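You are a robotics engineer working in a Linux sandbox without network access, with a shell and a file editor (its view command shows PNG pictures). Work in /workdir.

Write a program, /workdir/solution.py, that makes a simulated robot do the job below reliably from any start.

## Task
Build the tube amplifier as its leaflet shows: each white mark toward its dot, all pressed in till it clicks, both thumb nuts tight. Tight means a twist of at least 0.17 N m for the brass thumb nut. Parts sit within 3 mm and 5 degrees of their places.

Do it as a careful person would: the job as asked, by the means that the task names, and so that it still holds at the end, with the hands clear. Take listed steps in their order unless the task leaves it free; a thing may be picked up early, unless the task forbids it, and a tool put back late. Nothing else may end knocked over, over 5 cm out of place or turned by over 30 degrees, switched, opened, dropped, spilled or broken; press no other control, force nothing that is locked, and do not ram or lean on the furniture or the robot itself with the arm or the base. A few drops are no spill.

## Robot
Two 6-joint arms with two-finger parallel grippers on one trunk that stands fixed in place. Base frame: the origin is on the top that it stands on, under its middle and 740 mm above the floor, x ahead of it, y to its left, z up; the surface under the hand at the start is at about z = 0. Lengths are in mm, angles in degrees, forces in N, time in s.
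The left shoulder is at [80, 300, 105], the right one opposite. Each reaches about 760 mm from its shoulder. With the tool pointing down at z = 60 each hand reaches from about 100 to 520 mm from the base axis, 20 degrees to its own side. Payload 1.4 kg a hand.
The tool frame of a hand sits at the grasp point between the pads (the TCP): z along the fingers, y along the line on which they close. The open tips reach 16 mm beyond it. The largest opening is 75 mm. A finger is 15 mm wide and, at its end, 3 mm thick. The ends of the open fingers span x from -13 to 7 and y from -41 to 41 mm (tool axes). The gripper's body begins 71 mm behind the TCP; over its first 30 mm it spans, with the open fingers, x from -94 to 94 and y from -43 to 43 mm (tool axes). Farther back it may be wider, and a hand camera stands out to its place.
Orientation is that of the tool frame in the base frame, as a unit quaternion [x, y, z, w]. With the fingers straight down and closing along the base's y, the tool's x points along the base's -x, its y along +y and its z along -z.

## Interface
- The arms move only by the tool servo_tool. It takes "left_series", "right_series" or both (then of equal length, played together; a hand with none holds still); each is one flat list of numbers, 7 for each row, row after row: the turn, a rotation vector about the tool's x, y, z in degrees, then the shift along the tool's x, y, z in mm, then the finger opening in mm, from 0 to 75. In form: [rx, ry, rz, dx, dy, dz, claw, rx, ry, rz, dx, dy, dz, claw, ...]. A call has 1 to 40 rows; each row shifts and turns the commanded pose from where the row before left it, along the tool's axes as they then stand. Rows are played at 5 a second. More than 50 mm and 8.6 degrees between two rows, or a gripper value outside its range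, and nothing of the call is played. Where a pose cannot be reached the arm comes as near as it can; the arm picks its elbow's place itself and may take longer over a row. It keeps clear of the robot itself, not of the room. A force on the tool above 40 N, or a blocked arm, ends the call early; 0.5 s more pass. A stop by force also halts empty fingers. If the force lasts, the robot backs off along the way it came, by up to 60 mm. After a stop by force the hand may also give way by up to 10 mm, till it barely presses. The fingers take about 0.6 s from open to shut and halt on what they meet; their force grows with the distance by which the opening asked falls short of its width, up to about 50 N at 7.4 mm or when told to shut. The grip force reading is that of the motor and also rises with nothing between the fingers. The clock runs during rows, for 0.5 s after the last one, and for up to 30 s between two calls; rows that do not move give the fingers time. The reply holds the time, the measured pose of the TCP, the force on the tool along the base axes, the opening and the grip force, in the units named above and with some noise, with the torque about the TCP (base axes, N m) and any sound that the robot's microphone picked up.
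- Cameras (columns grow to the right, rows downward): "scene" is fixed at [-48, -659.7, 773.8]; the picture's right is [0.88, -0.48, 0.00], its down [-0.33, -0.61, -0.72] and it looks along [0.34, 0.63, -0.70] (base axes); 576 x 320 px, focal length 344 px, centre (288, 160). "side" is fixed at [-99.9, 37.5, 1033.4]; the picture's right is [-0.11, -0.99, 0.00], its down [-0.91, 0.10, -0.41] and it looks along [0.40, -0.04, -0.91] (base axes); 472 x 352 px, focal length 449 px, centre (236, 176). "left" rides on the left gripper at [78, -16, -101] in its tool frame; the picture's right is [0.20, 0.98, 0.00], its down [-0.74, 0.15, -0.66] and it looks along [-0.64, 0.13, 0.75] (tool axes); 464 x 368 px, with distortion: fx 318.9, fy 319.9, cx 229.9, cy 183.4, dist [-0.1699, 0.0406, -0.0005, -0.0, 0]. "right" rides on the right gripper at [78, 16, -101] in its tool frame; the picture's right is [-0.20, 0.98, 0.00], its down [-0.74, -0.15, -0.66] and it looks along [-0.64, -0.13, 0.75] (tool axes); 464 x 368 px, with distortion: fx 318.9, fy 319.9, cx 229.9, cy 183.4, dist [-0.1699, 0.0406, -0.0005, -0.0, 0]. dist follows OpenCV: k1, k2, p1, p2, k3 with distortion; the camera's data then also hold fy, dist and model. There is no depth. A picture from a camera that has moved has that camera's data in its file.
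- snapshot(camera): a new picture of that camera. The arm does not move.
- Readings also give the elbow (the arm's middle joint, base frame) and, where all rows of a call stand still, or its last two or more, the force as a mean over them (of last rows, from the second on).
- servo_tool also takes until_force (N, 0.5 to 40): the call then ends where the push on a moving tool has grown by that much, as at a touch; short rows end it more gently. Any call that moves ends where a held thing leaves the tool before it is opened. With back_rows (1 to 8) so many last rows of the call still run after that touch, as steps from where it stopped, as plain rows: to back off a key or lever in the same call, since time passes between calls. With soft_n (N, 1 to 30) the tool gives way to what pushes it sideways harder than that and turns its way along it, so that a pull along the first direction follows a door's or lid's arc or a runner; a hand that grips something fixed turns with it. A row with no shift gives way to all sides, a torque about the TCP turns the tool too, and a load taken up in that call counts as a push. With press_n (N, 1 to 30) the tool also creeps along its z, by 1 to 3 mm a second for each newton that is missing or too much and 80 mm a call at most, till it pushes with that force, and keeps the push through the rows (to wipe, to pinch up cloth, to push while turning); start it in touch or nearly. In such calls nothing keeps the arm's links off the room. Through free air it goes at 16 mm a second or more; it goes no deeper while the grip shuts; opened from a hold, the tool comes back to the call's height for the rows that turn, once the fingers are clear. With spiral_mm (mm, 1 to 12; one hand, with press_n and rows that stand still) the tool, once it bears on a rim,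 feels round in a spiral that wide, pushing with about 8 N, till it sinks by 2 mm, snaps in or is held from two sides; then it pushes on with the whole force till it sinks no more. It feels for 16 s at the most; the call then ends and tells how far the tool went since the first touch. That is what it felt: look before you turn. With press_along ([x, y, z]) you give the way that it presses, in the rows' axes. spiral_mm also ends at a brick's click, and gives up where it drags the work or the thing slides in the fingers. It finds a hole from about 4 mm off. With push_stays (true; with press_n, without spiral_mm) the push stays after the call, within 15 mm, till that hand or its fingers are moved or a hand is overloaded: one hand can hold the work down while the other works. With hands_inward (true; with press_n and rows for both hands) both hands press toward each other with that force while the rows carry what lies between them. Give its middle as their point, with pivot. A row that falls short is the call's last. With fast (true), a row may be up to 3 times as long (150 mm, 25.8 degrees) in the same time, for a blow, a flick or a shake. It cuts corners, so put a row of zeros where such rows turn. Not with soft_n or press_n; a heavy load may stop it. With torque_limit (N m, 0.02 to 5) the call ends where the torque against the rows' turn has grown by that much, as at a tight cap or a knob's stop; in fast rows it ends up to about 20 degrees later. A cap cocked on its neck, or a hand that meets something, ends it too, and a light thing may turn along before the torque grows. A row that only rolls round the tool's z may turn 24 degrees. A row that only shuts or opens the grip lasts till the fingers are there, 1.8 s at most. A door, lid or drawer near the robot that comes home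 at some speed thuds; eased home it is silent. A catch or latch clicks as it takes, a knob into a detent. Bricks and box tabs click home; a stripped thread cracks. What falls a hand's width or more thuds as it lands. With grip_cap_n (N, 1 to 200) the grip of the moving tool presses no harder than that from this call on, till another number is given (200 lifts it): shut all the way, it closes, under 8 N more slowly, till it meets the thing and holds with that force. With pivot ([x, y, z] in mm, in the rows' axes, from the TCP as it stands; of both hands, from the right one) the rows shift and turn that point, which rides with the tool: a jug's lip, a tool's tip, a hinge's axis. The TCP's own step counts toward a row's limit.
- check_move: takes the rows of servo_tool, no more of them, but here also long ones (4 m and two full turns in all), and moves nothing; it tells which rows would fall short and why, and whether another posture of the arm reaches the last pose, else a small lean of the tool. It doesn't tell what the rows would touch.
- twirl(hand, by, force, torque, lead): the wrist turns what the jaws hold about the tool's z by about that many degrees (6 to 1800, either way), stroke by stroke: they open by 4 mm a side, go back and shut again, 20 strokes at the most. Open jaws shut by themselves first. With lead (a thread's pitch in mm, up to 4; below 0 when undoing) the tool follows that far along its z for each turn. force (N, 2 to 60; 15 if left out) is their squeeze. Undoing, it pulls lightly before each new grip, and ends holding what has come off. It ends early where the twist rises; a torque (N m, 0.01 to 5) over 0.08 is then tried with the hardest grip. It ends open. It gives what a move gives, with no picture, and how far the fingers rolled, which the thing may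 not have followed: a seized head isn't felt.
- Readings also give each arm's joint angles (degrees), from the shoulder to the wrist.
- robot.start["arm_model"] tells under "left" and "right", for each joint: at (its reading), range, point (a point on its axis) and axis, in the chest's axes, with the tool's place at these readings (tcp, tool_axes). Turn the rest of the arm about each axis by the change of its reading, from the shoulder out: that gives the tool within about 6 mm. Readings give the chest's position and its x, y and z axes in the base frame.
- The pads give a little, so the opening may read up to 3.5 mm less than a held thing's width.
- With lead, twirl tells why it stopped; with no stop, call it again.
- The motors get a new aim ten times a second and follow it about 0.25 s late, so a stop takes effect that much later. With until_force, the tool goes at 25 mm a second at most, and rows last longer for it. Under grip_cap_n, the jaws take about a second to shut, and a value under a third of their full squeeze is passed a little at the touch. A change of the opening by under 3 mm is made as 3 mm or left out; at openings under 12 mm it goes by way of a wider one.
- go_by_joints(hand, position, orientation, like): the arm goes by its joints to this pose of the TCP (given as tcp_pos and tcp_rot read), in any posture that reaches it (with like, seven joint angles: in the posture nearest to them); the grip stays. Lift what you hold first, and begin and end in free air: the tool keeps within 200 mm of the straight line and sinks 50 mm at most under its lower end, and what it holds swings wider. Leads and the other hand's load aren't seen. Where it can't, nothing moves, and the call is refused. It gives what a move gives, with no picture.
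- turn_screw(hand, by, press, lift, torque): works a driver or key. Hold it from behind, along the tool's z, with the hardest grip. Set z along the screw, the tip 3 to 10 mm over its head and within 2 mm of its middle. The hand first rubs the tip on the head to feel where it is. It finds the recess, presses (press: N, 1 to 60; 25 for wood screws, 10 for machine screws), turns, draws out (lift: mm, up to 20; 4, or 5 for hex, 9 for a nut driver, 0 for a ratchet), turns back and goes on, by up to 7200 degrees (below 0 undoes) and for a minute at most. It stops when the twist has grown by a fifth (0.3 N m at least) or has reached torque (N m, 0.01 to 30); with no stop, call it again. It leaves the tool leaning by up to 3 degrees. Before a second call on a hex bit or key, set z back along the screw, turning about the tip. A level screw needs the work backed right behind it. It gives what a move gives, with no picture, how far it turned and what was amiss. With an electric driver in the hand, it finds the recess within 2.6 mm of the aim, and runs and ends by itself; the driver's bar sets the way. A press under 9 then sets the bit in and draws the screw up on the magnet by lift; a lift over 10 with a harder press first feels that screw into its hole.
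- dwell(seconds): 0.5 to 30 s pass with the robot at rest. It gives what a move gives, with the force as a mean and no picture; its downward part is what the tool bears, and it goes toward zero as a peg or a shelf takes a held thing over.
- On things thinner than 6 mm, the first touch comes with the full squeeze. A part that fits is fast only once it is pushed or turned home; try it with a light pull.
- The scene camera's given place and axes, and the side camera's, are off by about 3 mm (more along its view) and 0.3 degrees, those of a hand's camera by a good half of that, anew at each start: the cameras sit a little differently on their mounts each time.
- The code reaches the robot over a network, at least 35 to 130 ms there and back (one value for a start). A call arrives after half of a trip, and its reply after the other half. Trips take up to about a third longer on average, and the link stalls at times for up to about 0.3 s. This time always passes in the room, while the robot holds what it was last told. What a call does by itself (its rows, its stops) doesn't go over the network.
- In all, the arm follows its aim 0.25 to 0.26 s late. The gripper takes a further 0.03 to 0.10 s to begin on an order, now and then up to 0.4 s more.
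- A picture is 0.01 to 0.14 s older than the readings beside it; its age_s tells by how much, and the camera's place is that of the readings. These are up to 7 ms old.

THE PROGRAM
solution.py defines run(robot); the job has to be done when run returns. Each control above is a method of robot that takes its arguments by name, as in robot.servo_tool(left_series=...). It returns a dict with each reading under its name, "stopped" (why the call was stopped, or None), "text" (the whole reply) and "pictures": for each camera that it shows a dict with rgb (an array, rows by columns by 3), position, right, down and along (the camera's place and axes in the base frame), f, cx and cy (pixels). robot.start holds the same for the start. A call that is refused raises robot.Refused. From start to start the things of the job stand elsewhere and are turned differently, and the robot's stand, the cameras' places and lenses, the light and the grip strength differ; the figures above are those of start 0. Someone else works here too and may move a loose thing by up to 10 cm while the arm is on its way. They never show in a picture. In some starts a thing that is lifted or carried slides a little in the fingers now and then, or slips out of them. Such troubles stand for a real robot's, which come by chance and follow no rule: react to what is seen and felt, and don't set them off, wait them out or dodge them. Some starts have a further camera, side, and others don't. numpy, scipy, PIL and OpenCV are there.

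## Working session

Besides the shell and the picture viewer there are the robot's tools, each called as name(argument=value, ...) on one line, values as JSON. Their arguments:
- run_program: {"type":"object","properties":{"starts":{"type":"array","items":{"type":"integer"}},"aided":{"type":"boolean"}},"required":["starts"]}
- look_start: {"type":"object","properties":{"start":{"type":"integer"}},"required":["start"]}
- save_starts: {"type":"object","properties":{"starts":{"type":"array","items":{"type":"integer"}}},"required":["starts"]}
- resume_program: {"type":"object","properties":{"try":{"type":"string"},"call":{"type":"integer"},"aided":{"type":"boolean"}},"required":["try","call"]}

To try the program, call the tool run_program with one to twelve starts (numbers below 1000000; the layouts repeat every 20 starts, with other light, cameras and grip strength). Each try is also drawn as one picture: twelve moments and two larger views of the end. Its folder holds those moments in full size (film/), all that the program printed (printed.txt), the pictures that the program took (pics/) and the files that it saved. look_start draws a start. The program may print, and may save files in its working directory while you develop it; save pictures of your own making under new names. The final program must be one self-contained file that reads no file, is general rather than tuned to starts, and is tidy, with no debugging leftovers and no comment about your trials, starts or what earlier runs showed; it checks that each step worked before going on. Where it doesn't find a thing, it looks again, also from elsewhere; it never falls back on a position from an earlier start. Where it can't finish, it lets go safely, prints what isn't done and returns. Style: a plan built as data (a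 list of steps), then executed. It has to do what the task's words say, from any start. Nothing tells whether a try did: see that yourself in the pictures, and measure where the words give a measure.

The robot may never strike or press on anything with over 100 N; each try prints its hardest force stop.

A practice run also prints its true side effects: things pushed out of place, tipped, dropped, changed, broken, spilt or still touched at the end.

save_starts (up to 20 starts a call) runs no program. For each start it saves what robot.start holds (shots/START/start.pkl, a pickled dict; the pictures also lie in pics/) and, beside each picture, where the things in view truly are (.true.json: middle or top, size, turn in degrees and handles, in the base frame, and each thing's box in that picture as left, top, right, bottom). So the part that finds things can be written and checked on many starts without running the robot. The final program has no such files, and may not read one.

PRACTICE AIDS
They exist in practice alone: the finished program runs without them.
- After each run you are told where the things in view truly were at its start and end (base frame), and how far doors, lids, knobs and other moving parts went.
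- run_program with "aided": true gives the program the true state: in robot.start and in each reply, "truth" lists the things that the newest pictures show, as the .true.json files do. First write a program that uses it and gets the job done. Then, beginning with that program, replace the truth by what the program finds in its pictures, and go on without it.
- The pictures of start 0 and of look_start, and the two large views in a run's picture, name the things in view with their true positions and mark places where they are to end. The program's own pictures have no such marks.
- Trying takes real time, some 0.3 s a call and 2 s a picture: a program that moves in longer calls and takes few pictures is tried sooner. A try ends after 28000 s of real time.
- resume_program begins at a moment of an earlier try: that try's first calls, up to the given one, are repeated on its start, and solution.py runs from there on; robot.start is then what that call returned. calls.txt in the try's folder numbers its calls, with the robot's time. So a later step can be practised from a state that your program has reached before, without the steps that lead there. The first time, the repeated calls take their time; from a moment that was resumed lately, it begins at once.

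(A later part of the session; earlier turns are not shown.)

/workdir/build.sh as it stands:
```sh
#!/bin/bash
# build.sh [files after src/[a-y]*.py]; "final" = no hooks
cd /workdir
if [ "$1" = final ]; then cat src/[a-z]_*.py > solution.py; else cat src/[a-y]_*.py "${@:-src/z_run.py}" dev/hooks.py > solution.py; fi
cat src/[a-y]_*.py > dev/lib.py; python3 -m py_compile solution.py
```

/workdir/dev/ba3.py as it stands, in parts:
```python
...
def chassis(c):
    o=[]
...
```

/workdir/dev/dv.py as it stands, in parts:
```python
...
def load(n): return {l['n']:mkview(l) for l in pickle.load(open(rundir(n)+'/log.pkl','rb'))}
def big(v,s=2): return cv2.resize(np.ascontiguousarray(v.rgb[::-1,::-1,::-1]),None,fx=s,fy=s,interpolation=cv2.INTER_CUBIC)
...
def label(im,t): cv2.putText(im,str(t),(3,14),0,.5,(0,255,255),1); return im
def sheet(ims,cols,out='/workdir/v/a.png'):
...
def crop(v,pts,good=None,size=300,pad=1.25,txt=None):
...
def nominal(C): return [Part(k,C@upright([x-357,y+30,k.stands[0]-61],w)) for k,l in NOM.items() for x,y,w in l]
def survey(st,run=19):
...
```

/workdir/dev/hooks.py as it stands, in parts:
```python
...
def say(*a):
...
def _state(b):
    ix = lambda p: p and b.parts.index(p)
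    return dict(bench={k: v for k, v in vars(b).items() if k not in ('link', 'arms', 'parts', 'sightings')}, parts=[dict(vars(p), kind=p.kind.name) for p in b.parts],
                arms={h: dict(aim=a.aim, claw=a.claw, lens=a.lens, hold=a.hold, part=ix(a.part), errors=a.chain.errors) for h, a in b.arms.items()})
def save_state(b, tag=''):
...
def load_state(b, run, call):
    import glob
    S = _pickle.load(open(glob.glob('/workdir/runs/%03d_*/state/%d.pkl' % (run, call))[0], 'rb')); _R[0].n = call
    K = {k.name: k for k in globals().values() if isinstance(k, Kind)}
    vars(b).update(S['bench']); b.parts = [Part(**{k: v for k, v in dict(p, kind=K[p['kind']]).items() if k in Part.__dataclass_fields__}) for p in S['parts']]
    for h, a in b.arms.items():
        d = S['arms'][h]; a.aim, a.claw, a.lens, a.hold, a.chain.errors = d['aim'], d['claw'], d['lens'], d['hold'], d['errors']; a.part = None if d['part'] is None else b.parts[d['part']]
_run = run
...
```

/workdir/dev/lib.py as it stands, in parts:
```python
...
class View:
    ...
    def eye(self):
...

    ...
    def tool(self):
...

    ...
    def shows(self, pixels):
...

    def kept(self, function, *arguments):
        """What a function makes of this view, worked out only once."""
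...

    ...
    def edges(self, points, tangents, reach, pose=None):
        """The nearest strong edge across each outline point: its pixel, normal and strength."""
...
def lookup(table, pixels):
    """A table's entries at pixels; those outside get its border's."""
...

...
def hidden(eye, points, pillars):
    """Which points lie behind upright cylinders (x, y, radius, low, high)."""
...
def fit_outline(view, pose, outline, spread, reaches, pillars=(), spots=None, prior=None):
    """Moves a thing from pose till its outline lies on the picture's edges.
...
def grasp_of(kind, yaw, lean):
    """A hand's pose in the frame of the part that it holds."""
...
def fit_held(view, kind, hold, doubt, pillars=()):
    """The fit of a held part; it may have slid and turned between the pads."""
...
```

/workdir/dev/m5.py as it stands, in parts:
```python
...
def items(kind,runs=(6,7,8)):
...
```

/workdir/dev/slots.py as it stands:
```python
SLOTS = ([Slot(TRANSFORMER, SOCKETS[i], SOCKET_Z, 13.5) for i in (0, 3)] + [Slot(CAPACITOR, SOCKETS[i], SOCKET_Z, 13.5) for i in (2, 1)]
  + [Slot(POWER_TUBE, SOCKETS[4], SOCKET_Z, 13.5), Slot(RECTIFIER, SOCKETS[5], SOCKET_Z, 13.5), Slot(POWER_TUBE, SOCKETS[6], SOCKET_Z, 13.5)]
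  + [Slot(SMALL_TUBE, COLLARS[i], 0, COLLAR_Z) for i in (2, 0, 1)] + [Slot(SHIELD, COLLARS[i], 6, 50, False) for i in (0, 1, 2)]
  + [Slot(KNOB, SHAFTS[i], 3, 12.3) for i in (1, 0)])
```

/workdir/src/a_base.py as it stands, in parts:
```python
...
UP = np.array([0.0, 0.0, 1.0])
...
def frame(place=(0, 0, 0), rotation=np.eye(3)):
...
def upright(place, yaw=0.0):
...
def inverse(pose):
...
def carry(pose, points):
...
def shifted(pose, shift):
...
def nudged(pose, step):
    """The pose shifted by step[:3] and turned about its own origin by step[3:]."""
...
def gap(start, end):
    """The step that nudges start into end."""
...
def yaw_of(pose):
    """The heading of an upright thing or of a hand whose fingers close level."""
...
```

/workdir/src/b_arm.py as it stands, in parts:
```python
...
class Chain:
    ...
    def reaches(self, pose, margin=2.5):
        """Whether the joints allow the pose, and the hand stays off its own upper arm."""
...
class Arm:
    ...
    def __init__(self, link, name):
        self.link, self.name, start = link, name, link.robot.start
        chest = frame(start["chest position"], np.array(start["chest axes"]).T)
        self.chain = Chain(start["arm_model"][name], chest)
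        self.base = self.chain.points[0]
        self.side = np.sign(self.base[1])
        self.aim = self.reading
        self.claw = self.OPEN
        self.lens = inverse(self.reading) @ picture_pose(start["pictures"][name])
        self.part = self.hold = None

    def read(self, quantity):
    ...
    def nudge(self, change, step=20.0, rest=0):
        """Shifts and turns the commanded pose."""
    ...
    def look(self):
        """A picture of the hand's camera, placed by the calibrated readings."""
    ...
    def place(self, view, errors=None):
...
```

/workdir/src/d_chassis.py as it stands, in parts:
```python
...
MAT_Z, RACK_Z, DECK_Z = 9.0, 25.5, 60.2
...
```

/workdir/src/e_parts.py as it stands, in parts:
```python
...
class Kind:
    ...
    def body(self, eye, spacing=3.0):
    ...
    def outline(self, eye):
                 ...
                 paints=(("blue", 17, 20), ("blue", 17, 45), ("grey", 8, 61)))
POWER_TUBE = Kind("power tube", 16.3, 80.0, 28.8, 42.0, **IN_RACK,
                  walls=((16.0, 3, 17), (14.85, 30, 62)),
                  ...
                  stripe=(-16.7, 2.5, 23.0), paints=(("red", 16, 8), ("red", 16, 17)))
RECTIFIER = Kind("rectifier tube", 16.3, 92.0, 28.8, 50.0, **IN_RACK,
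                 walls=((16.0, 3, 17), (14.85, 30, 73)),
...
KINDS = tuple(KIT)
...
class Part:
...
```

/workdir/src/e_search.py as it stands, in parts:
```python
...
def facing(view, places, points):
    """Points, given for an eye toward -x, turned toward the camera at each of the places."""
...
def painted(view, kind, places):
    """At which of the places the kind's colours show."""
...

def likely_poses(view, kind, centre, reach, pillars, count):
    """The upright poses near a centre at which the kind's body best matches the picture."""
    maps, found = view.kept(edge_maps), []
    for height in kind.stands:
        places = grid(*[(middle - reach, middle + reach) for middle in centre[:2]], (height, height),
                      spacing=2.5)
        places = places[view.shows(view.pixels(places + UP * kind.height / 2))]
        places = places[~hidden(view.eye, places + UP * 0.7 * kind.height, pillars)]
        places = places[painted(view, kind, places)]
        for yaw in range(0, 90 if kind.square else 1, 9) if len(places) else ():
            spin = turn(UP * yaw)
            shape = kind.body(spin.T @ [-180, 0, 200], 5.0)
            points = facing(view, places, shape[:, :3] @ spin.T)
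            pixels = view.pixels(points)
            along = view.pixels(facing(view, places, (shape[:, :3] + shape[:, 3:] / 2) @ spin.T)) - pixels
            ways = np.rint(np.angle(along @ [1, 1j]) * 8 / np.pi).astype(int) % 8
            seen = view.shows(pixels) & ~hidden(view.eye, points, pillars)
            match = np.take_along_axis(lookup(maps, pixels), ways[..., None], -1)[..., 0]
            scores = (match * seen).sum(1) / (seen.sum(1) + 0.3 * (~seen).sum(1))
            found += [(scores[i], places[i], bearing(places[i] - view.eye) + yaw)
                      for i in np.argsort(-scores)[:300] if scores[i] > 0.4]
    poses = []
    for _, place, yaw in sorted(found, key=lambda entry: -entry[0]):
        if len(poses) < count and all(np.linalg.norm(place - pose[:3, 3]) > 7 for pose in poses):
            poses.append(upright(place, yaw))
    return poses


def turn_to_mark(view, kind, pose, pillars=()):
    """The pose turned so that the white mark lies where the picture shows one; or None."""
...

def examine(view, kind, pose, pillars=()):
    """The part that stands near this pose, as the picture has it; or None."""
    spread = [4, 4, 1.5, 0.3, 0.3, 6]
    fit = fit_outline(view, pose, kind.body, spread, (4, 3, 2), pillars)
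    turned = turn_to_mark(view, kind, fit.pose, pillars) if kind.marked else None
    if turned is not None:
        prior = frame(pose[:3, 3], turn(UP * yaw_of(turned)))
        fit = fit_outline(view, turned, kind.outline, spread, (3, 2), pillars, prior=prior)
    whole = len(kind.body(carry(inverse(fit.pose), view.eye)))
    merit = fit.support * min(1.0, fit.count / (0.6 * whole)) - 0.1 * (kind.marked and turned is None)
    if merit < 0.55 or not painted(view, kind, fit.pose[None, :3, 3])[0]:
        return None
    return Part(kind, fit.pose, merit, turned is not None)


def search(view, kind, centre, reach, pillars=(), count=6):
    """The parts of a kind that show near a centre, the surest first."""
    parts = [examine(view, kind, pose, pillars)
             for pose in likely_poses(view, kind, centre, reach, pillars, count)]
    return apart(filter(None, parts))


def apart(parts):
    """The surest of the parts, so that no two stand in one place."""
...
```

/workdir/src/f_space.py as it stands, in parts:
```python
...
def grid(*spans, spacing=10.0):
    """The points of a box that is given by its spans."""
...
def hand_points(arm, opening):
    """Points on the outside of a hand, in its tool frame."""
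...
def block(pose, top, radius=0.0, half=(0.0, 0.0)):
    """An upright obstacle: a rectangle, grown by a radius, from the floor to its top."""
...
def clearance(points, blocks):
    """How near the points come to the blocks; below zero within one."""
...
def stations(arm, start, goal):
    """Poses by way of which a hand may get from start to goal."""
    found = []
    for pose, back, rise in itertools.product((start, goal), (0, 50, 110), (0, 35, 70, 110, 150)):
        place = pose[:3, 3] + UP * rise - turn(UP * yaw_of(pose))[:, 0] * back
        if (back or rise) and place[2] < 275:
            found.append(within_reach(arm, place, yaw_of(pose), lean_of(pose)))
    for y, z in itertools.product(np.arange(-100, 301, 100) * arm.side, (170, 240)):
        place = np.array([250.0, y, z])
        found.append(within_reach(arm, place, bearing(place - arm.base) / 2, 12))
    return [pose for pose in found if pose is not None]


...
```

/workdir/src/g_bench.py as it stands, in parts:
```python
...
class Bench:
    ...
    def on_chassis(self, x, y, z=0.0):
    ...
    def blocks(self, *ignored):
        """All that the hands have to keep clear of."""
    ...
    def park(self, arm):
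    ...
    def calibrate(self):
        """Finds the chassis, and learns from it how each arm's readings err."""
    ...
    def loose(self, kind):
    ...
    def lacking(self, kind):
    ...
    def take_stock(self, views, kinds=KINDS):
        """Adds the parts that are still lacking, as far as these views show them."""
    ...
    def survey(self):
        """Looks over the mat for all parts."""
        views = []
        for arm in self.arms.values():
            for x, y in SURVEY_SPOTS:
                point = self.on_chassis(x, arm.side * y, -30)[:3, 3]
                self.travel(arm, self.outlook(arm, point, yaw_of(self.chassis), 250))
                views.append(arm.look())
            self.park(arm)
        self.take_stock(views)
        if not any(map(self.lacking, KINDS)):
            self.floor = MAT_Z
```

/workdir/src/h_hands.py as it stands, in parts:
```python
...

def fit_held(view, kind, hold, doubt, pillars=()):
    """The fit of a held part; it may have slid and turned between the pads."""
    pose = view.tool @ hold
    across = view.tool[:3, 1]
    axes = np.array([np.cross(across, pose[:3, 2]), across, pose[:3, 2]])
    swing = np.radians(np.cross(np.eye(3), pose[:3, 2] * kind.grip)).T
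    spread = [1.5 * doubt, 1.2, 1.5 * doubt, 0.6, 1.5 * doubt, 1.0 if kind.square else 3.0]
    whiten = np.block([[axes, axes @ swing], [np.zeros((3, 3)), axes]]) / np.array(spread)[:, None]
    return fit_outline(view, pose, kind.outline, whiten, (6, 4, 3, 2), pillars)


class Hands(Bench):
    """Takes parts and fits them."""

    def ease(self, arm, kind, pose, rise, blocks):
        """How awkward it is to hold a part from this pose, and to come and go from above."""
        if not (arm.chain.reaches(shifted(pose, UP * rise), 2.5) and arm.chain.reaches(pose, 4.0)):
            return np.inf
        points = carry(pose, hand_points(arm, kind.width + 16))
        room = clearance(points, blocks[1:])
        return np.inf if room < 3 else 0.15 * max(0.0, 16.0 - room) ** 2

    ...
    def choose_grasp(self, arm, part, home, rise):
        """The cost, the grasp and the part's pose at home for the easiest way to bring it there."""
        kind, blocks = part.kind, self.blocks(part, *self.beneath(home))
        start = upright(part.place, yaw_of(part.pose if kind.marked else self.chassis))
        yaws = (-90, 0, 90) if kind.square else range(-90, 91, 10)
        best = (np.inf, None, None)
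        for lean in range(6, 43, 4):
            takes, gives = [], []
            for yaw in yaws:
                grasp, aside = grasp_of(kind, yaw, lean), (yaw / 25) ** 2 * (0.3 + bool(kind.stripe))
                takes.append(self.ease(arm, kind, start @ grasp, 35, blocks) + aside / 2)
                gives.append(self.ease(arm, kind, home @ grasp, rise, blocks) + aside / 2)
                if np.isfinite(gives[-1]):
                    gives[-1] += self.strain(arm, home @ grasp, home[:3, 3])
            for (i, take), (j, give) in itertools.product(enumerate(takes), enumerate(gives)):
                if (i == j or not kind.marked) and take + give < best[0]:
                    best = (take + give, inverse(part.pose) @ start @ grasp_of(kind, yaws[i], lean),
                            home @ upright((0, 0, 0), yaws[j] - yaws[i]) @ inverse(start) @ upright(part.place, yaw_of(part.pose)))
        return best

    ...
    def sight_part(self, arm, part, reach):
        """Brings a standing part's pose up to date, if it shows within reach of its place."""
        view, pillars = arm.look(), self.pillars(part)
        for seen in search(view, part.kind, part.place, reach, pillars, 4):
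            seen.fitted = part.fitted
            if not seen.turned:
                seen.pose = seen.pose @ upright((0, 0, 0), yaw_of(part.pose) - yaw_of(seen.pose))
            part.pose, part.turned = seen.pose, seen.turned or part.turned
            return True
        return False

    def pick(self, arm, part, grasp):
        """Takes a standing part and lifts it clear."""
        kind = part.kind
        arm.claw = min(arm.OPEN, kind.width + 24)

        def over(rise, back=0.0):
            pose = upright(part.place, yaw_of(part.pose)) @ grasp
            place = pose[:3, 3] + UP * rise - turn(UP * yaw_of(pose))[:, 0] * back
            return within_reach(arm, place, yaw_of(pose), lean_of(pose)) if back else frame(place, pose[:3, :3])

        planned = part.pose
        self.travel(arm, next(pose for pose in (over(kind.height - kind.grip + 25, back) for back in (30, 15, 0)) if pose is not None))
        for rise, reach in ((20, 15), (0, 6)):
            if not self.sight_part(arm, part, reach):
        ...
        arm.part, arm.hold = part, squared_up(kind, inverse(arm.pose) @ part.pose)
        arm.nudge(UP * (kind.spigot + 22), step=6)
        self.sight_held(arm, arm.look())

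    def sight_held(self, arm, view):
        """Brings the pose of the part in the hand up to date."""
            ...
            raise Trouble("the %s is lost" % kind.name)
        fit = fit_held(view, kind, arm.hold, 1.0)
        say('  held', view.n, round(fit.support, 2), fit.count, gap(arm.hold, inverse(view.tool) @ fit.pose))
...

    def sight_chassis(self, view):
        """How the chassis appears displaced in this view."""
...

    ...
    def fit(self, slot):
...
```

```bash
cd /workdir/dev; cat > t4.py <<'E'
from dv import *
exec(open('slots.py').read())
B,V=survey(2); B.__class__=Hands; B.chassis[2,3]=DECK_Z; B.take_stock([v for n,v in V.items() if n>33]); print([(k.name,B.lacking(k)) for k in KINDS if B.lacking(k)])
B.parts=nominal(B.chassis); B.floor=MAT_Z
for i,slot in enumerate(SLOTS):
    home=B.on_chassis(*slot.place,slot.seat); part=min(B.loose(slot.kind),key=lambda p:np.linalg.norm(p.place-home[:3,3])); arm=B.arms['left' if part.place[1]>0 else 'right']
    if i in (4,6,13):
        print(slot,list(range(-90,91,10)))
        for lean in range(6,43,6):
            o=''
            for y in range(-90,91,10):
                p=home@grasp_of(slot.kind,y,lean); ok=arm.chain.reaches(p,4) and arm.chain.reaches(shifted(p,UP*25))
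                o+='%4d'%clearance(carry(p,hand_points(arm,slot.kind.width+12)),B.blocks(part)[1:]) if ok else '   .'
            print('%2d'%lean,o)
    part.pose=home; part.fitted=True
sheet([label(big(V[n],1),n) for n in (43,45,47,49)],4)
E
python3 t4.py
```

```text
[('power tube', 1)]
left power tube [-90, -80, -70, -60, -50, -40, -30, -20, -10, 0, 10, 20, 30, 40, 50, 60, 70, 80, 90]
 6    .   .   .   .   .   .   .   .   .   .   .   .   .   .   .   .   .   .   .
12   12  11   9   9  12  13   5  -2   1   3   4   3   .   .   .   .   .   .   .
18    8   8   9  11  14   7   0  -1   1   4   5   4   4   .   .   .   .   .   .
24    5   5   6   8   6   1  -3  -1   2   6   6   7   5   .   .   .   .   .   .
30    3   3   4   4   1  -3  -3   0   3   7   9   9   8   .   .   .   .   .   .
36    3   2   2  -1  -3  -6  -3   1   5   9  12  13  12   .   .   .   .   .   .
42    1   0  -2  -6  -3  -6  -2   3   6  11  14  15  15   .   .   .   .   .   .
right power tube [-90, -80, -70, -60, -50, -40, -30, -20, -10, 0, 10, 20, 30, 40, 50, 60, 70, 80, 90]
 6    .   .   .   .   .   .   0   2   2   2   1   4   1  -3  -9  -7  -2  -2   6
12    .   .   .   .   .  -1   1   3   4   3   1  -2   2  -1  -5  -2   1   3   9
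18    .   .   .   .   .   1   1   1   4   4   1  -1   0  -1  -1   1   6   8   8
24    .   .   .   .   .  -1  -1   0   4   6   2  -1  -3   1   3   7   6   5   5
30    .   .   .   .   .  -4  -4   0   4   7   3   0  -3  -3   1   4   4   3   3
36    .   .   .   .   .  -8  -4   0   6   9   5   1  -3  -6  -3  -1   2   2   3
42    .   .   .   .   . -12  -5   1   7  11   6   3  -2  -6  -3  -6  -2   0   1
right knob [-90, -80, -70, -60, -50, -40, -30, -20, -10, 0, 10, 20, 30, 40, 50, 60, 70, 80, 90]
 6    .   2  -5  -8  -9 -13 -11 -11  -7  -4 -10 -11 -11 -13  -9  -8  -5  -8  -1
12    .   2  -4  -7  -8 -11  -2  -8  -5  -3  -5  -8  -2 -11  -8  -7  -4  -4   0
18    .   .  -3  -5  -7  -9  -2  -4  -3   0  -3  -4  -2  -9  -7  -5  -3   1   2
24    .   .  -2  -3  -4  -3   0   0   1   2   1   0   0  -3  -4  -3  -2   2   2
30    .   .   .  -2  -2   1   5   5   5   5   5   5   5   1  -2  -2   0   1   2
36    .   .   .   2   0   0   3   5   5   5   5   5   5   5   5   2   3   2   3
42    .   .   .   .  -3  -3   3   5   5   5   5   5   5   5   5   5   5   5   2
```

View /workdir/v/a.png

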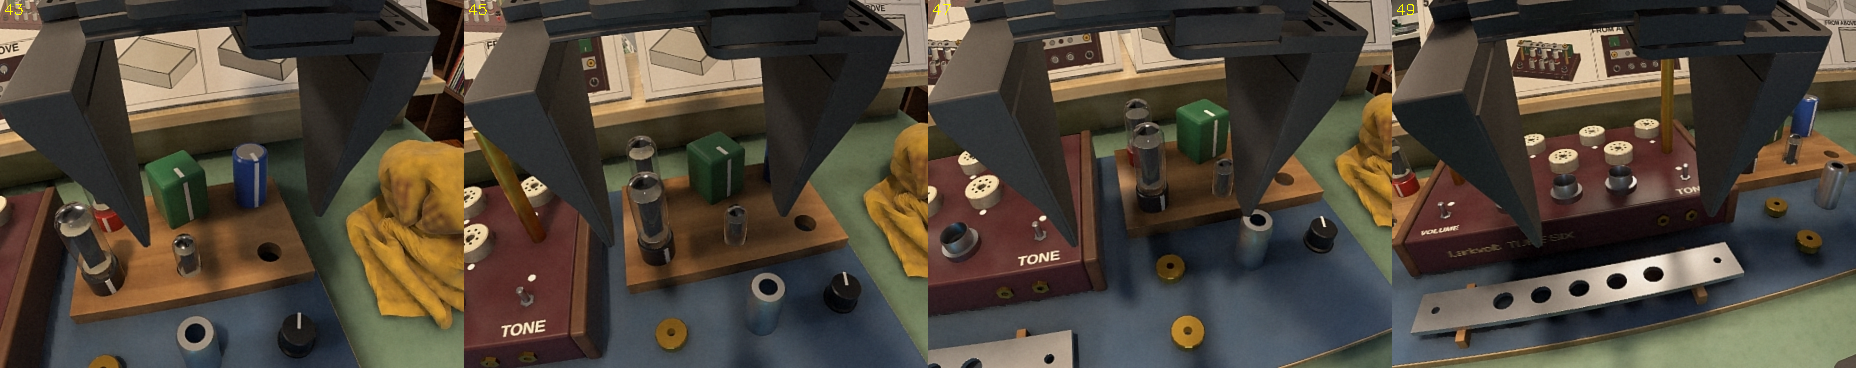

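```bash
cd /workdir; cat > dev/sub.py <<'E'
def sub(f,a,b):
    f='/workdir/'+f; s=open(f).read(); assert s.count(a)>=1,(f,a); open(f,'w').write(s.replace(a,b))
def cut(f,a,b,new):
    f='/workdir/'+f; s=open(f).read(); i=s.index(a); j=s.index(b,i) if b else len(s); open(f,'w').write(s[:i]+new+s[j:])
E
cd dev; python3 - <<'E'
from sub import *
sub('src/e_parts.py','28.8, 42.0','28.8, 52.0'); sub('src/e_parts.py','28.8, 50.0','28.8, 54.0')
sub('src/h_hands.py','0.15 * max(0.0, 16.0 - room) ** 2','0.25 * max(0.0, 12.0 - room) ** 2')
sub('src/h_hands.py','(yaw / 25) ** 2 * (0.3 + bool(kind.stripe))','(yaw / 40) ** 2 + bool(kind.stripe) * (yaw / 30) ** 4')
sub('src/g_bench.py','''        self.take_stock(views)
''','''        self.take_stock(views)
        self.take_stock([view for view, _ in self.sightings])
''')
E
cat > y2.py <<'E'
def run(robot):
    b = Hands(robot); first = 0
    if robot.start['t'] > 0:
        run_, call, first = map(int, open('/workdir/dev/resume.txt').read().split()); load_state(b, run_, call)
    else:
        b.calibrate(); say(b.chassis[:3, 3], yaw_of(b.chassis), *[a.chain.errors for a in b.arms.values()])
        b.survey(); say(len(b.parts), 'parts')
    for i, slot in list(enumerate(SLOTS))[first:]:
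        save_state(b, i); b.fit(slot)
    for a in b.arms.values(): b.park(a)
    save_state(b, 15)
E
cd ..; ./build.sh dev/slots.py dev/y2.py
```

```text
(no output)
```

run_program(starts=[2], aided=true)

```text
start 2: the program crashed; ended at 270 s after 228 calls; force stops 0; side effects: tube cap1 is still touched; picture: runs/020_start2/film.png
truly, at the start (base frame, mm): amplifier chassis middle [357.0, -28.0, 97.0], turned -91.0 degrees; guard bar middle [205.0, -25.0, 24.0], turned -91.0 degrees; output transformer middle [427.0, 349.0, 47.0], turned -74.0 degrees; can capacitor middle [426.0, 274.0, 49.0], turned -88.0 degrees; red-based power tube middle [425.0, 199.0, 58.0], turned -102.0 degrees; control knob middle [272.0, 352.0, 20.0], turned -116.0 degrees; output transformer middle [417.0, -332.0, 47.0], turned -69.0 degrees; can capacitor middle [416.0, -407.0, 49.0], turned -83.0 degrees; red-based power tube middle [418.0, -257.0, 58.0], turned -97.0 degrees; control knob middle [261.0, -404.0, 20.0], turned -111.0 degrees; black-based rectifier tube middle [343.0, -255.0, 64.0], turned -64.0 degrees; small tube middle [350.0, 201.0, 37.0], turned -78.0 degrees; tube shield middle [271.0, 277.0, 36.0], turned -92.0 degrees; small tube middle [351.0, 276.0, 37.0], turned -106.0 degrees; tube shield middle [262.0, -329.0, 36.0], turned -120.0 degrees; small tube middle [342.0, -330.0, 37.0], turned -73.0 degrees
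truly, at the end (base frame, mm): amplifier chassis middle [357.0, -28.0, 97.0], turned -91.0 degrees; guard bar middle [205.0, -25.0, 24.0], turned -91.0 degrees; output transformer middle [420.0, 87.0, 96.0], turned -90.0 degrees; can capacitor middle [426.0, 274.0, 49.0], turned -88.0 degrees; red-based power tube middle [425.0, 199.0, 58.0], turned -102.0 degrees; control knob middle [272.0, 352.0, 20.0], turned -116.0 degrees; output transformer middle [417.0, -143.0, 96.0], turned -91.0 degrees; can capacitor middle [419.0, -65.0, 118.0], turned -76.0 degrees; red-based power tube middle [418.0, -257.0, 58.0], turned -97.0 degrees; control knob middle [261.0, -404.0, 20.0], turned -111.0 degrees; black-based rectifier tube middle [343.0, -255.0, 64.0], turned -64.0 degrees; small tube middle [350.0, 201.0, 37.0], turned -78.0 degrees; tube shield middle [271.0, 277.0, 36.0], turned -92.0 degrees; small tube middle [351.0, 276.0, 37.0], turned -106.0 degrees; tube shield middle [262.0, -329.0, 36.0], turned -120.0 degrees; small tube middle [342.0, -330.0, 37.0], turned -73.0 degrees
Traceback (most recent call last):
  File "solution.py", line 1471, in run
    try: _run(r)
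         ~~~~^^^
  File "solution.py", line 1406, in run
    save_state(b, i); b.fit(slot)
                      ~~~~~^^^^^^
  File "solution.py", line 1385, in fit
    seat = self.insert(arm, slot, goal)
  File "solution.py", line 1348, in insert
    raise Trouble("the %s does not go in" % slot)
<run_path>.Trouble: the right capacitor does not go in
```

```bash
cd /workdir; cut -c1-170 runs/020_start2/out.txt | head -90; cd dev; cat >> dv.py <<'E'
KN={k.name:k for k in KINDS}
def held_view(v,size=420,pad=1.5,draw=True):
    k=KN[v.notes['held']]; f=fit_held(v,k,v.notes['hold'],1.0); return crop(v,carry(f.pose,k.outline(carry(inverse(f.pose),v.eye))[:,:3]),None if draw else False,size,pad)
E
cat > t1.py <<'E'
from dv import *
V=load(20); H=[v for v in V.values() if v.notes['held']=='capacitor']
sheet([label(big(V[H[0].n-5]if H[0].n-5 in V else H[0],.9),'pre')]+[held_view(v,420,1.7) for v in H[:7]],4)
E
python3 t1.py
```

```text
[32] [358.2 -29.4  60.2] -0.9350696026886567 [ 0.4  0.2 -0.  -0.1  2.4  1.9  0.2  0.1  0.3 -0.4 -1.1  1.  -0.1 -0.5 -0.4 -1.4  0.2  0.3 -0.2  0.  -0. ] [ 0.2  0.5 -0.1 -1
[50] 17 parts
[50] == state 0
[50] left transformer left 4.0 yaw 16 -1 lean 10
[52]   seen 0.92 [ 0.3  0.3 -0.2  0.1  0.1 -0.4]
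[54]   seen 0.92 [ 0.1 -0.1  0.   0.1  0.  -0.5]
[61]   held 61 0.96 86 [-0.   0.1  1.2 -0.7  0.1 -0.2]
[61] == state picked
[63]   held 63 0.88 78 [ 0.  -0.2 -0.2  0.1  0.2  0.5]
[63]   chassis 63 (44, 0.86, array([ 0.6,  0.3,  0.3, -0. ,  0.2,  0. ]))
[66]   held 66 0.87 77 [ 0.1 -0.3 -0.2  0.3  0.1  0.3]
[66]   chassis 66 (49, 0.89, array([ 1.1,  0.4,  0.8,  0. ,  0. , -0. ]))
[71]   hover [-0.   0.3 -0.1 -0.1 -0.2  0. ]
[73]   down -7.6 [ 0.7  1.2 -0.   0.  -0.2  0.1]
[76]   press 12 [-1.4 -0.2 -0.3 -0.3 -0.2  0. ] [-0.5  0.4  7. ] []
[77]   press 18 [-1.7  0.7 -1.3 -0.1  0.1  0.2] [-4.7  2.9  8.8] []
[78]   press 24 [-1.3  0.1 -2.8 -0.   0.1  0.1] [ 1.5 -0.3 16.7] ['heard: snap']
[83] == state 1
[84] right transformer right 10.8 yaw 22 -1 lean 10
[86]   seen 0.99 [ 0.1 -0.9 -0.2 -0.2 -0.  -1. ]
[88]   seen 0.99 [ 0.4  0.5 -0.4 -0.2  0.  -0.6]
[95]   held 95 0.98 88 [ 0.1 -2.2  1.1  0.3  0.7  0.2]
[95] == state picked
[97]   held 97 0.8 72 [-0.2  0.  -0.4 -0.  -0.5  0. ]
[97]   chassis 97 (62, 0.86, array([-0.7,  1. , -0.5, -0.2,  0.2,  0.1]))
[100]   held 100 0.89 78 [ 0.3  0.2 -1.2  0.1 -0.5 -0.2]
[100]   chassis 100 (59, 0.92, array([-0.7,  1.4, -0.5, -0.3, -0.1,  0.1]))
[101]   hover [ 0.  -0.  -0.5  0.3 -0.2 -0. ]
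[103]   down -10.1 [ 0.1  0.2  0.   0.4 -0.4 -0. ]
[106]   press 12 [-0.8 -0.8  1.1 -0.3 -0.   0. ] [-1.6 -0.7  6.2] []
[107]   press 18 [-0.9 -1.2  0.5 -0.4  0.2  0. ] [ 2.   0.4 12.9] []
[108]   press 24 [-0.8 -1.6 -0.2 -0.5  0.4  0. ] [ 0.2 -0.1 16.9] []
[109]   press 30 [-2.2 -1.1 -1.5 -0.5  0.4  0.1] [-2.1 -1.1 20.9] ['heard: snap']
[114] == state 2
[114] right capacitor right 2.2 yaw -3 -11 lean 14
[116]   seen 0.93 [-0.6  0.8  0.7 -0.1  0.3  0.1]
[118]   seen 0.93 [ 0.2  2.4  0.3 -0.   0.4  0.2]
[124]   held 124 0.72 63 [ 1.  -2.3  0.1  3.6 -0.2 13.4]
[124] == state picked
[126]   held 126 0.72 63 [ 0.1 -0.  -0.2 -0.  -0.1  0.1]
[126]   chassis 126 (68, 0.89, array([ 0.1,  0.2,  0.3, -0. ,  0.4, -0. ]))
[130]   held 130 0.73 64 [-0.  -0.   0.1 -0.  -0.   0. ]
[130]   chassis 130 (65, 0.88, array([ 0.1,  0.3,  0.4, -0. ,  0.1,  0.1]))
[133]   hover [ 0.   0.   0.  -0.2 -0.  -0.1]
[135]   down -1.6 [-0.1 -0.1 -0.  -0.5  0.4 -0.1]
[136]   down -2.1 [ 0.4  0.1 -0.  -0.6  0.7 -0.1]
[139]   held 139 0.74 65 [-0.  -0.   0.1 -0.   0.1 -0. ]
[139]   chassis 139 (65, 0.88, array([-1. ,  1. ,  0.1, -0.1,  0.2,  0.2]))
[141]   held 141 0.73 64 [ 0.1  0.1 -0.1 -0.1  0.1 -0. ]
[141]   chassis 141 (64, 0.93, array([-0.9,  1.3, -0.4, -0.1,  0.2,  0.2]))
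[146]   hover [-0.3  0.   0.2 -0.2 -0.1  0.2]
[148]   down -1.2 [-0.5  0.6 -0.  -0.   0.4  0.1]
[149]   down -2.8 [ 0.2  0.6 -0.  -0.2  0.7  0.1]
[152]   held 152 0.74 65 [-0.  -0.1 -0.1  0.   0.  -0.1]
[152]   chassis 152 (68, 0.94, array([-0.9,  1.2,  0.2, -0. ,  0.1,  0.2]))
[154]   held 154 0.73 64 [ 0.1  0.   0.  -0.   0.1 -0. ]
[154]   chassis 154 (61, 0.87, array([-0.9,  1.4, -0.2, -0.1,  0.1,  0.1]))
[158]   hover [ 0.2  0.2  0.1  0.  -0.2  0.1]
[160]   down -1.3 [-0.8  0.9 -0.  -0.1  0.3  0. ]
[161]   down -1.8 [-0.4  1.2 -0.  -0.2  0.8  0.1]
[164]   held 164 0.69 61 [ 0.1  0.  -0.1 -0.  -0.   0. ]
[164]   chassis 164 (67, 0.92, array([-1. ,  1.3,  0.1, -0. ,  0.1,  0.2]))
[166]   held 166 0.73 64 [-0.2 -0.   0.2  0.  -0.1 -0.1]
[166]   chassis 166 (70, 0.9, array([-1.5,  1.5,  0.3, -0. ,  0.3,  0.3]))
[171]   hover [ 0.7 -0.9  0.1  0.1 -0.2 -0.2]
[173]   down 0.7 [ 2.8 -0.3 -0.  -0.3  0.5 -0.1]
[174]   down 0.4 [ 3.  -0.1 -0.  -0.6  1.   0. ]
[177]   held 177 0.73 64 [ 0.2 -0.  -0.1  0.   0.1  0. ]
[177]   chassis 177 (66, 0.88, array([-0.9,  0.9,  0. , -0.1,  0.1,  0.2]))
[178]   held 178 0.69 61 [ 0.1  0.  -0.  -0.   0.  -0. ]
[178]   chassis 178 (68, 0.91, array([-0.7,  0.9,  0. , -0.1,  0.1,  0.2]))
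[183]   hover [-0.3  0.1  1.1  0.  -0.2 -0.1]
[185]   down -3.1 [-0.3  0.3 -0.   0.   0.3 -0.2]
[186]   down -3.3 [-0.   0.7 -0.  -0.3  0.9 -0.1]
[189]   held 189 0.74 65 [-0.1 -0.   0.  -0.  -0.1 -0.2]
[189]   chassis 189 (62, 0.9, array([-0.8,  1.2, -0.2, -0.1,  0.1,  0.1]))
[194]   held 194 0.72 63 [-0.   0.   0.1 -0.1  0.1 -0.1]
[194]   chassis 194 (67, 0.88, array([-0.1,  0.4,  0.1, -0.1,  0.1, -0. ]))
[199]   hover [-0.3  0.7 -0.8 -0.1 -0.1  0.1]
[201]   down -2.6 [ 0.2  0.4 -0.  -0.7  0.2 -0.1]
[202]   down -3.6 [ 0.5  0.4 -0.  -0.8  0.7 -0.1]
[205]   held 205 0.75 66 [ 0.1  0.  -0.  -0.1 -0.   0. ]
[205]   chassis 205 (61, 0.88, array([-0.9,  1.2, -0.1, -0.1,  0.1,  0.2]))
[206]   held 206 0.74 65 [ 0.1  0.  -0.  -0.   0.  -0. ]
[206]   chassis 206 (61, 0.88, array([-0.9,  1.2, -0.1, -0.1,  0.1,  0.2]))
[209]   hover [-0.1 -0.  -0.2 -0.1 -0.   0.1]
[211]   down 0.9 [-2.6  1.2 -0.  -0.5  0.8  0. ]
[212]   down 0.1 [-2.3  0.8 -0.  -0.7  1.   0. ]
[215]   held 215 0.76 64 [ 0.   0.  -0.  -0.   0.1 -0. ]
[215]   chassis 215 (64, 0.91, array([-0.8,  1. , -0.1, -0.1,  0.1,  0.2]))
```

View /workdir/v/a.png

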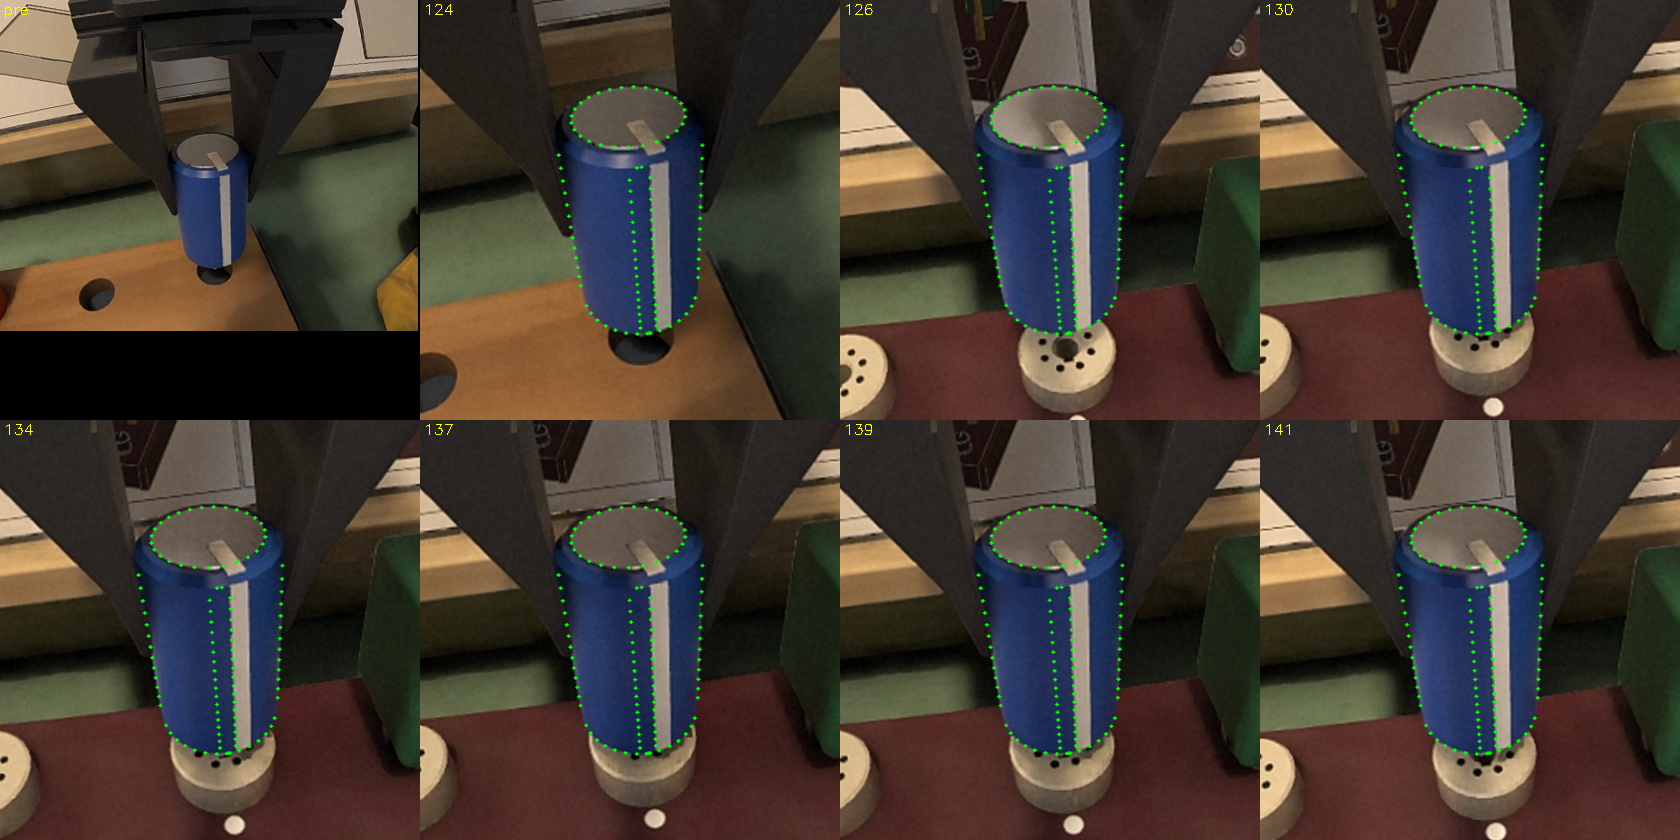

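```bash
cd /workdir/dev; python3 - <<'E'
from sub import *
f='src/e_search.py'
cut(f,"            pixels = view.pixels(points)\n            along","            found += [","""            scores = matches(view, points, facing(view, places, (shape[:, :3] + shape[:, 3:] / 2) @ spin.T),
                             pillars)
""")
sub(f,"    maps, found = view.kept(edge_maps), []\n","    found = []\n")
sub(f,"def likely_poses(",'''def matches(view, points, onward, pillars=()):
    """How well each row of outline points, which runs toward onward, lies on edges."""
    pixels = view.pixels(points)
    ways = np.rint(np.angle((view.pixels(onward) - pixels) @ [1, 1j]) * 8 / np.pi).astype(int) % 8
    seen = view.shows(pixels) & ~hidden(view.eye, points, pillars)
    match = np.take_along_axis(lookup(view.kept(edge_maps), pixels), ways[..., None], -1)[..., 0]
    return (match * seen).sum(1) / (seen.sum(1) + 0.3 * (~seen).sum(1))


def likely_poses(''')
cut(f,"def examine(","def search(",'''def fit_part(view, kind, pose, spread, pillars=(), start=None):
    """The part near this pose, as the picture has it: first its body, then its mark."""
    fit = fit_outline(view, pose if start is None else start, kind.body, spread, (5, 4, 3, 2), pillars,
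                      prior=pose)
    turned = turn_to_mark(view, kind, fit.pose, pillars) if kind.marked else None
    if turned is not None:
        prior = pose @ upright((0, 0, 0), yaw_of(inverse(pose) @ turned))
        fit = fit_outline(view, turned, kind.outline, spread, (3, 2), pillars, prior=prior)
    whole = len(kind.body(carry(inverse(fit.pose), view.eye)))
    merit = fit.support * min(1.0, fit.count / (0.6 * whole)) - 0.1 * (kind.marked and turned is None)
    return Part(kind, fit.pose, merit, turned is not None)


''')
sub(f,'''    parts = [examine(view, kind, pose, pillars)
             for pose in likely_poses(view, kind, centre, reach, pillars, count)]
    return apart(filter(None, parts))
''','''    parts = [fit_part(view, kind, pose, [4, 4, 1.5, 0.3, 0.3, 6], pillars)
             for pose in likely_poses(view, kind, centre, reach, pillars, count)]
    return apart(part for part in parts if part.merit > 0.55 and painted(view, kind, part.place[None])[0])
''')
f='src/h_hands.py'
cut(f,"def fit_held(","class Hands",'''def fit_held(view, kind, hold, pillars=()):
    """A held part as the picture has it, near the pose that it had in the hand."""
    pose, across = view.tool @ hold, view.tool[:3, 1]
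    axes = np.array([np.cross(across, pose[:3, 2]), across, pose[:3, 2]])
    swing = np.radians(np.cross(np.eye(3), pose[:3, 2] * kind.grip)).T
    spread = np.array([1.2, 2.0, 1.2, 0.5, 1.2, 1.0 if kind.square else 3.0])
    whiten = np.block([[axes, axes @ swing], [np.zeros((3, 3)), axes]]) / spread[:, None]
    return fit_part(view, kind, pose, whiten, pillars)


def slid_holds(view, kind, hold, count=5):
    """The likeliest poses in the hand of a part that has slid and swung between the pads."""
    shape = kind.body(carry(inverse(view.tool @ hold), view.eye), 4.0)
    slides = grid((-15, 15), (0, 0), (-15, 24), spacing=1.0)
    middle, found = frame(carry(hold, UP * kind.grip)), []
    for swing in range(-30, 31, 3):
        swung = nudged(middle, np.array([0, 0, 0, 0, swing, 0])) @ inverse(middle) @ hold
        points, onward = (carry(view.tool, carry(swung, shape[:, :3] + step * shape[:, 3:]) + slides[:, None])
                          for step in (0, 0.5))
        scores = matches(view, points, onward) - 0.002 * (np.linalg.norm(slides, axis=1) + abs(swing))
        found.append((scores.max(), shifted(swung, slides[scores.argmax()])))
    return [hold for _, hold in sorted(found, key=lambda entry: -entry[0])[:count]]


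''')
cut(f,"        fit = fit_held(view, kind, arm.hold, 1.0)","    def sight_chassis",'''        seen = fit_held(view, kind, arm.taken)
        if seen.merit < 0.8 * arm.merit:
            for hold in slid_holds(view, kind, arm.taken):
                other = fit_held(view, kind, hold)
                if other.merit > seen.merit + 0.08:
                    seen, arm.taken = other, inverse(view.tool) @ other.pose
                    say('  SLID')
        say('  held', view.n, round(seen.merit, 2), gap(arm.taken, inverse(view.tool) @ seen.pose))
        if seen.merit > 0.5:
            arm.hold = inverse(view.tool) @ seen.pose

''')
sub(f,'''        arm.nudge(UP * (kind.spigot + 22), step=6)
        self.sight_held(arm, arm.look())
''','''        arm.taken, arm.merit = shifted(arm.hold, [0, arm.middle, 0]), 1.0
        arm.nudge(UP * (kind.spigot + 22), step=6)
        self.sight_held(arm, arm.look())
        arm.middle += 0.6 * (carry(arm.hold, UP * kind.grip)[1] - arm.middle)
''')
sub(f,"pose = upright(part.place, yaw_of(part.pose)) @ grasp\n","pose = upright(part.place, yaw_of(part.pose)) @ grasp @ frame((0, -arm.middle, 0))\n")
sub(f,"            part.pose, part.turned = seen.pose, seen.turned or part.turned","            part.pose, part.turned, part.merit = seen.pose, seen.turned or part.turned, seen.merit")
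sub('src/b_arm.py',"        self.part = self.hold = None\n","        self.part = self.hold = self.taken = None\n        self.middle, self.merit = 0.0, 1.0\n")
sub('dev/hooks.py',"hold=a.hold, part=ix","hold=a.hold, more=dict(taken=a.taken, middle=a.middle), part=ix")
sub('dev/hooks.py',"d = S['arms'][h]; ","d = S['arms'][h]; vars(a).update(d.get('more', {})); ")
sub('dev/dv.py',"fit_held(v,k,v.notes['hold'],1.0)","fit_held(v,k,v.notes['hold'])")
E
echo "20 114 2" > resume.txt; cd ..; ./build.sh dev/slots.py dev/y2.py; sed -n 112,116p runs/020_start2/calls.txt; sed -n 112,116p runs/020_start2/io.txt | cut -c1-60
```

```text
112 172.0 s servo_tool
113 173.6 s servo_tool
114 173.7 s snapshot
115 178.9 s servo_tool
116 178.9 s snapshot
112 172.0 servo right 3 {} [415.5, -146.5, 117.2] F [-1.1, -
113 173.6 servo right 5 {} [417.5, -145.5, 157.7] F [5.2, 2.
114 snapshot right
115 178.9 servo right 17 {} [386.7, -405.5, 118.9] F [0.1, -
116 snapshot right
```

resume_program(try="020_start2", call=114, aided=true)

```text
start 2: the program crashed; ended at 463 s after 238 calls; force stops 0; side effects: none; picture: runs/021_start2/film.png
truly, at the start (base frame, mm): amplifier chassis middle [357.0, -28.0, 97.0], turned -91.0 degrees; guard bar middle [205.0, -25.0, 24.0], turned -91.0 degrees; output transformer middle [427.0, 349.0, 47.0], turned -74.0 degrees; can capacitor middle [426.0, 274.0, 49.0], turned -88.0 degrees; red-based power tube middle [425.0, 199.0, 58.0], turned -102.0 degrees; control knob middle [272.0, 352.0, 20.0], turned -116.0 degrees; output transformer middle [417.0, -332.0, 47.0], turned -69.0 degrees; can capacitor middle [416.0, -407.0, 49.0], turned -83.0 degrees; red-based power tube middle [418.0, -257.0, 58.0], turned -97.0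 degrees; control knob middle [261.0, -404.0, 20.0], turned -111.0 degrees; black-based rectifier tube middle [343.0, -255.0, 64.0], turned -64.0 degrees; small tube middle [350.0, 201.0, 37.0], turned -78.0 degrees; tube shield middle [271.0, 277.0, 36.0], turned -92.0 degrees; small tube middle [351.0, 276.0, 37.0], turned -106.0 degrees; tube shield middle [262.0, -329.0, 36.0], turned -120.0 degrees; small tube middle [342.0, -330.0, 37.0], turned -73.0 degrees
truly, at the end (base frame, mm): amplifier chassis middle [357.0, -28.0, 97.0], turned -91.0 degrees; guard bar middle [205.0, -25.0, 24.0], turned -91.0 degrees; output transformer middle [421.0, 86.0, 96.0], turned -90.0 degrees; can capacitor middle [419.0, 11.0, 98.0], turned -91.0 degrees; red-based power tube middle [360.0, 37.0, 107.0], turned -91.0 degrees; output transformer middle [417.0, -143.0, 96.0], turned -91.0 degrees; can capacitor middle [418.0, -69.0, 98.0], turned -91.0 degrees; red-based power tube middle [358.0, -93.0, 107.0], turned -91.0 degrees; control knob middle [261.0, -404.0, 20.0], turned -111.0 degrees; black-based rectifier tube middle [359.0, -28.0, 113.0], turned -92.0 degrees; small tube middle [222.0, 50.0, 36.0], turned 89.0 degrees; tube shield middle [271.0, 277.0, 36.0], turned -92.0 degrees; small tube middle [351.0, 276.0, 37.0], turned -106.0 degrees; tube shield middle [262.0, -329.0, 36.0], turned -120.0 degrees; small tube middle [114.0, 1.0, 11.0], turned -123.0 degrees; tube shield middle [270.0, 202.0, 36.0], turned -87.0 degrees
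Traceback (most recent call last):
  File "solution.py", line 1496, in run
    try: _run(r)
         ~~~~^^^
  File "solution.py", line 1431, in run
    save_state(b, i); b.fit(slot)
                      ~~~~~^^^^^^
  File "solution.py", line 1414, in fit
    self.let_go(arm, goal)
    ~~~~~~~~~~~^^^^^^^^^^^
  File "solution.py", line 1395, in let_go
    arm.move(up, step=8, rest=1)
    ~~~~~~~~^^^^^^^^^^^^^^^^^^^^
  File "solution.py", line 315, in move
    self.play(self.aims_through(poses, step), rest)
              ~~~~~~~~~~~~~~~~~^^^^^^^^^^^^^
  File "solution.py", line 310, in aims_through
    aims += between(aims[-1], self.as_read(pose), step, swing)
                              ~~~~~~~~~~~~^^^^^^
  File "solution.py", line 299, in as_read
    joints = self.chain.joints_for(pose)
  File "solution.py", line 199, in joints_for
    joints = self.solve(inverse(self.footing(self.errors)) @ pose)
                        ~~~~~~~~~~~~~~~~~~~~~~~~~~~~~~~~~~~^~~~~~
ValueError: matmul: Input operand 1 does not have enough dimensions (has 0, gufunc core with signature (n?,k),(k,m?)->(n?,m?) requires 1)
```

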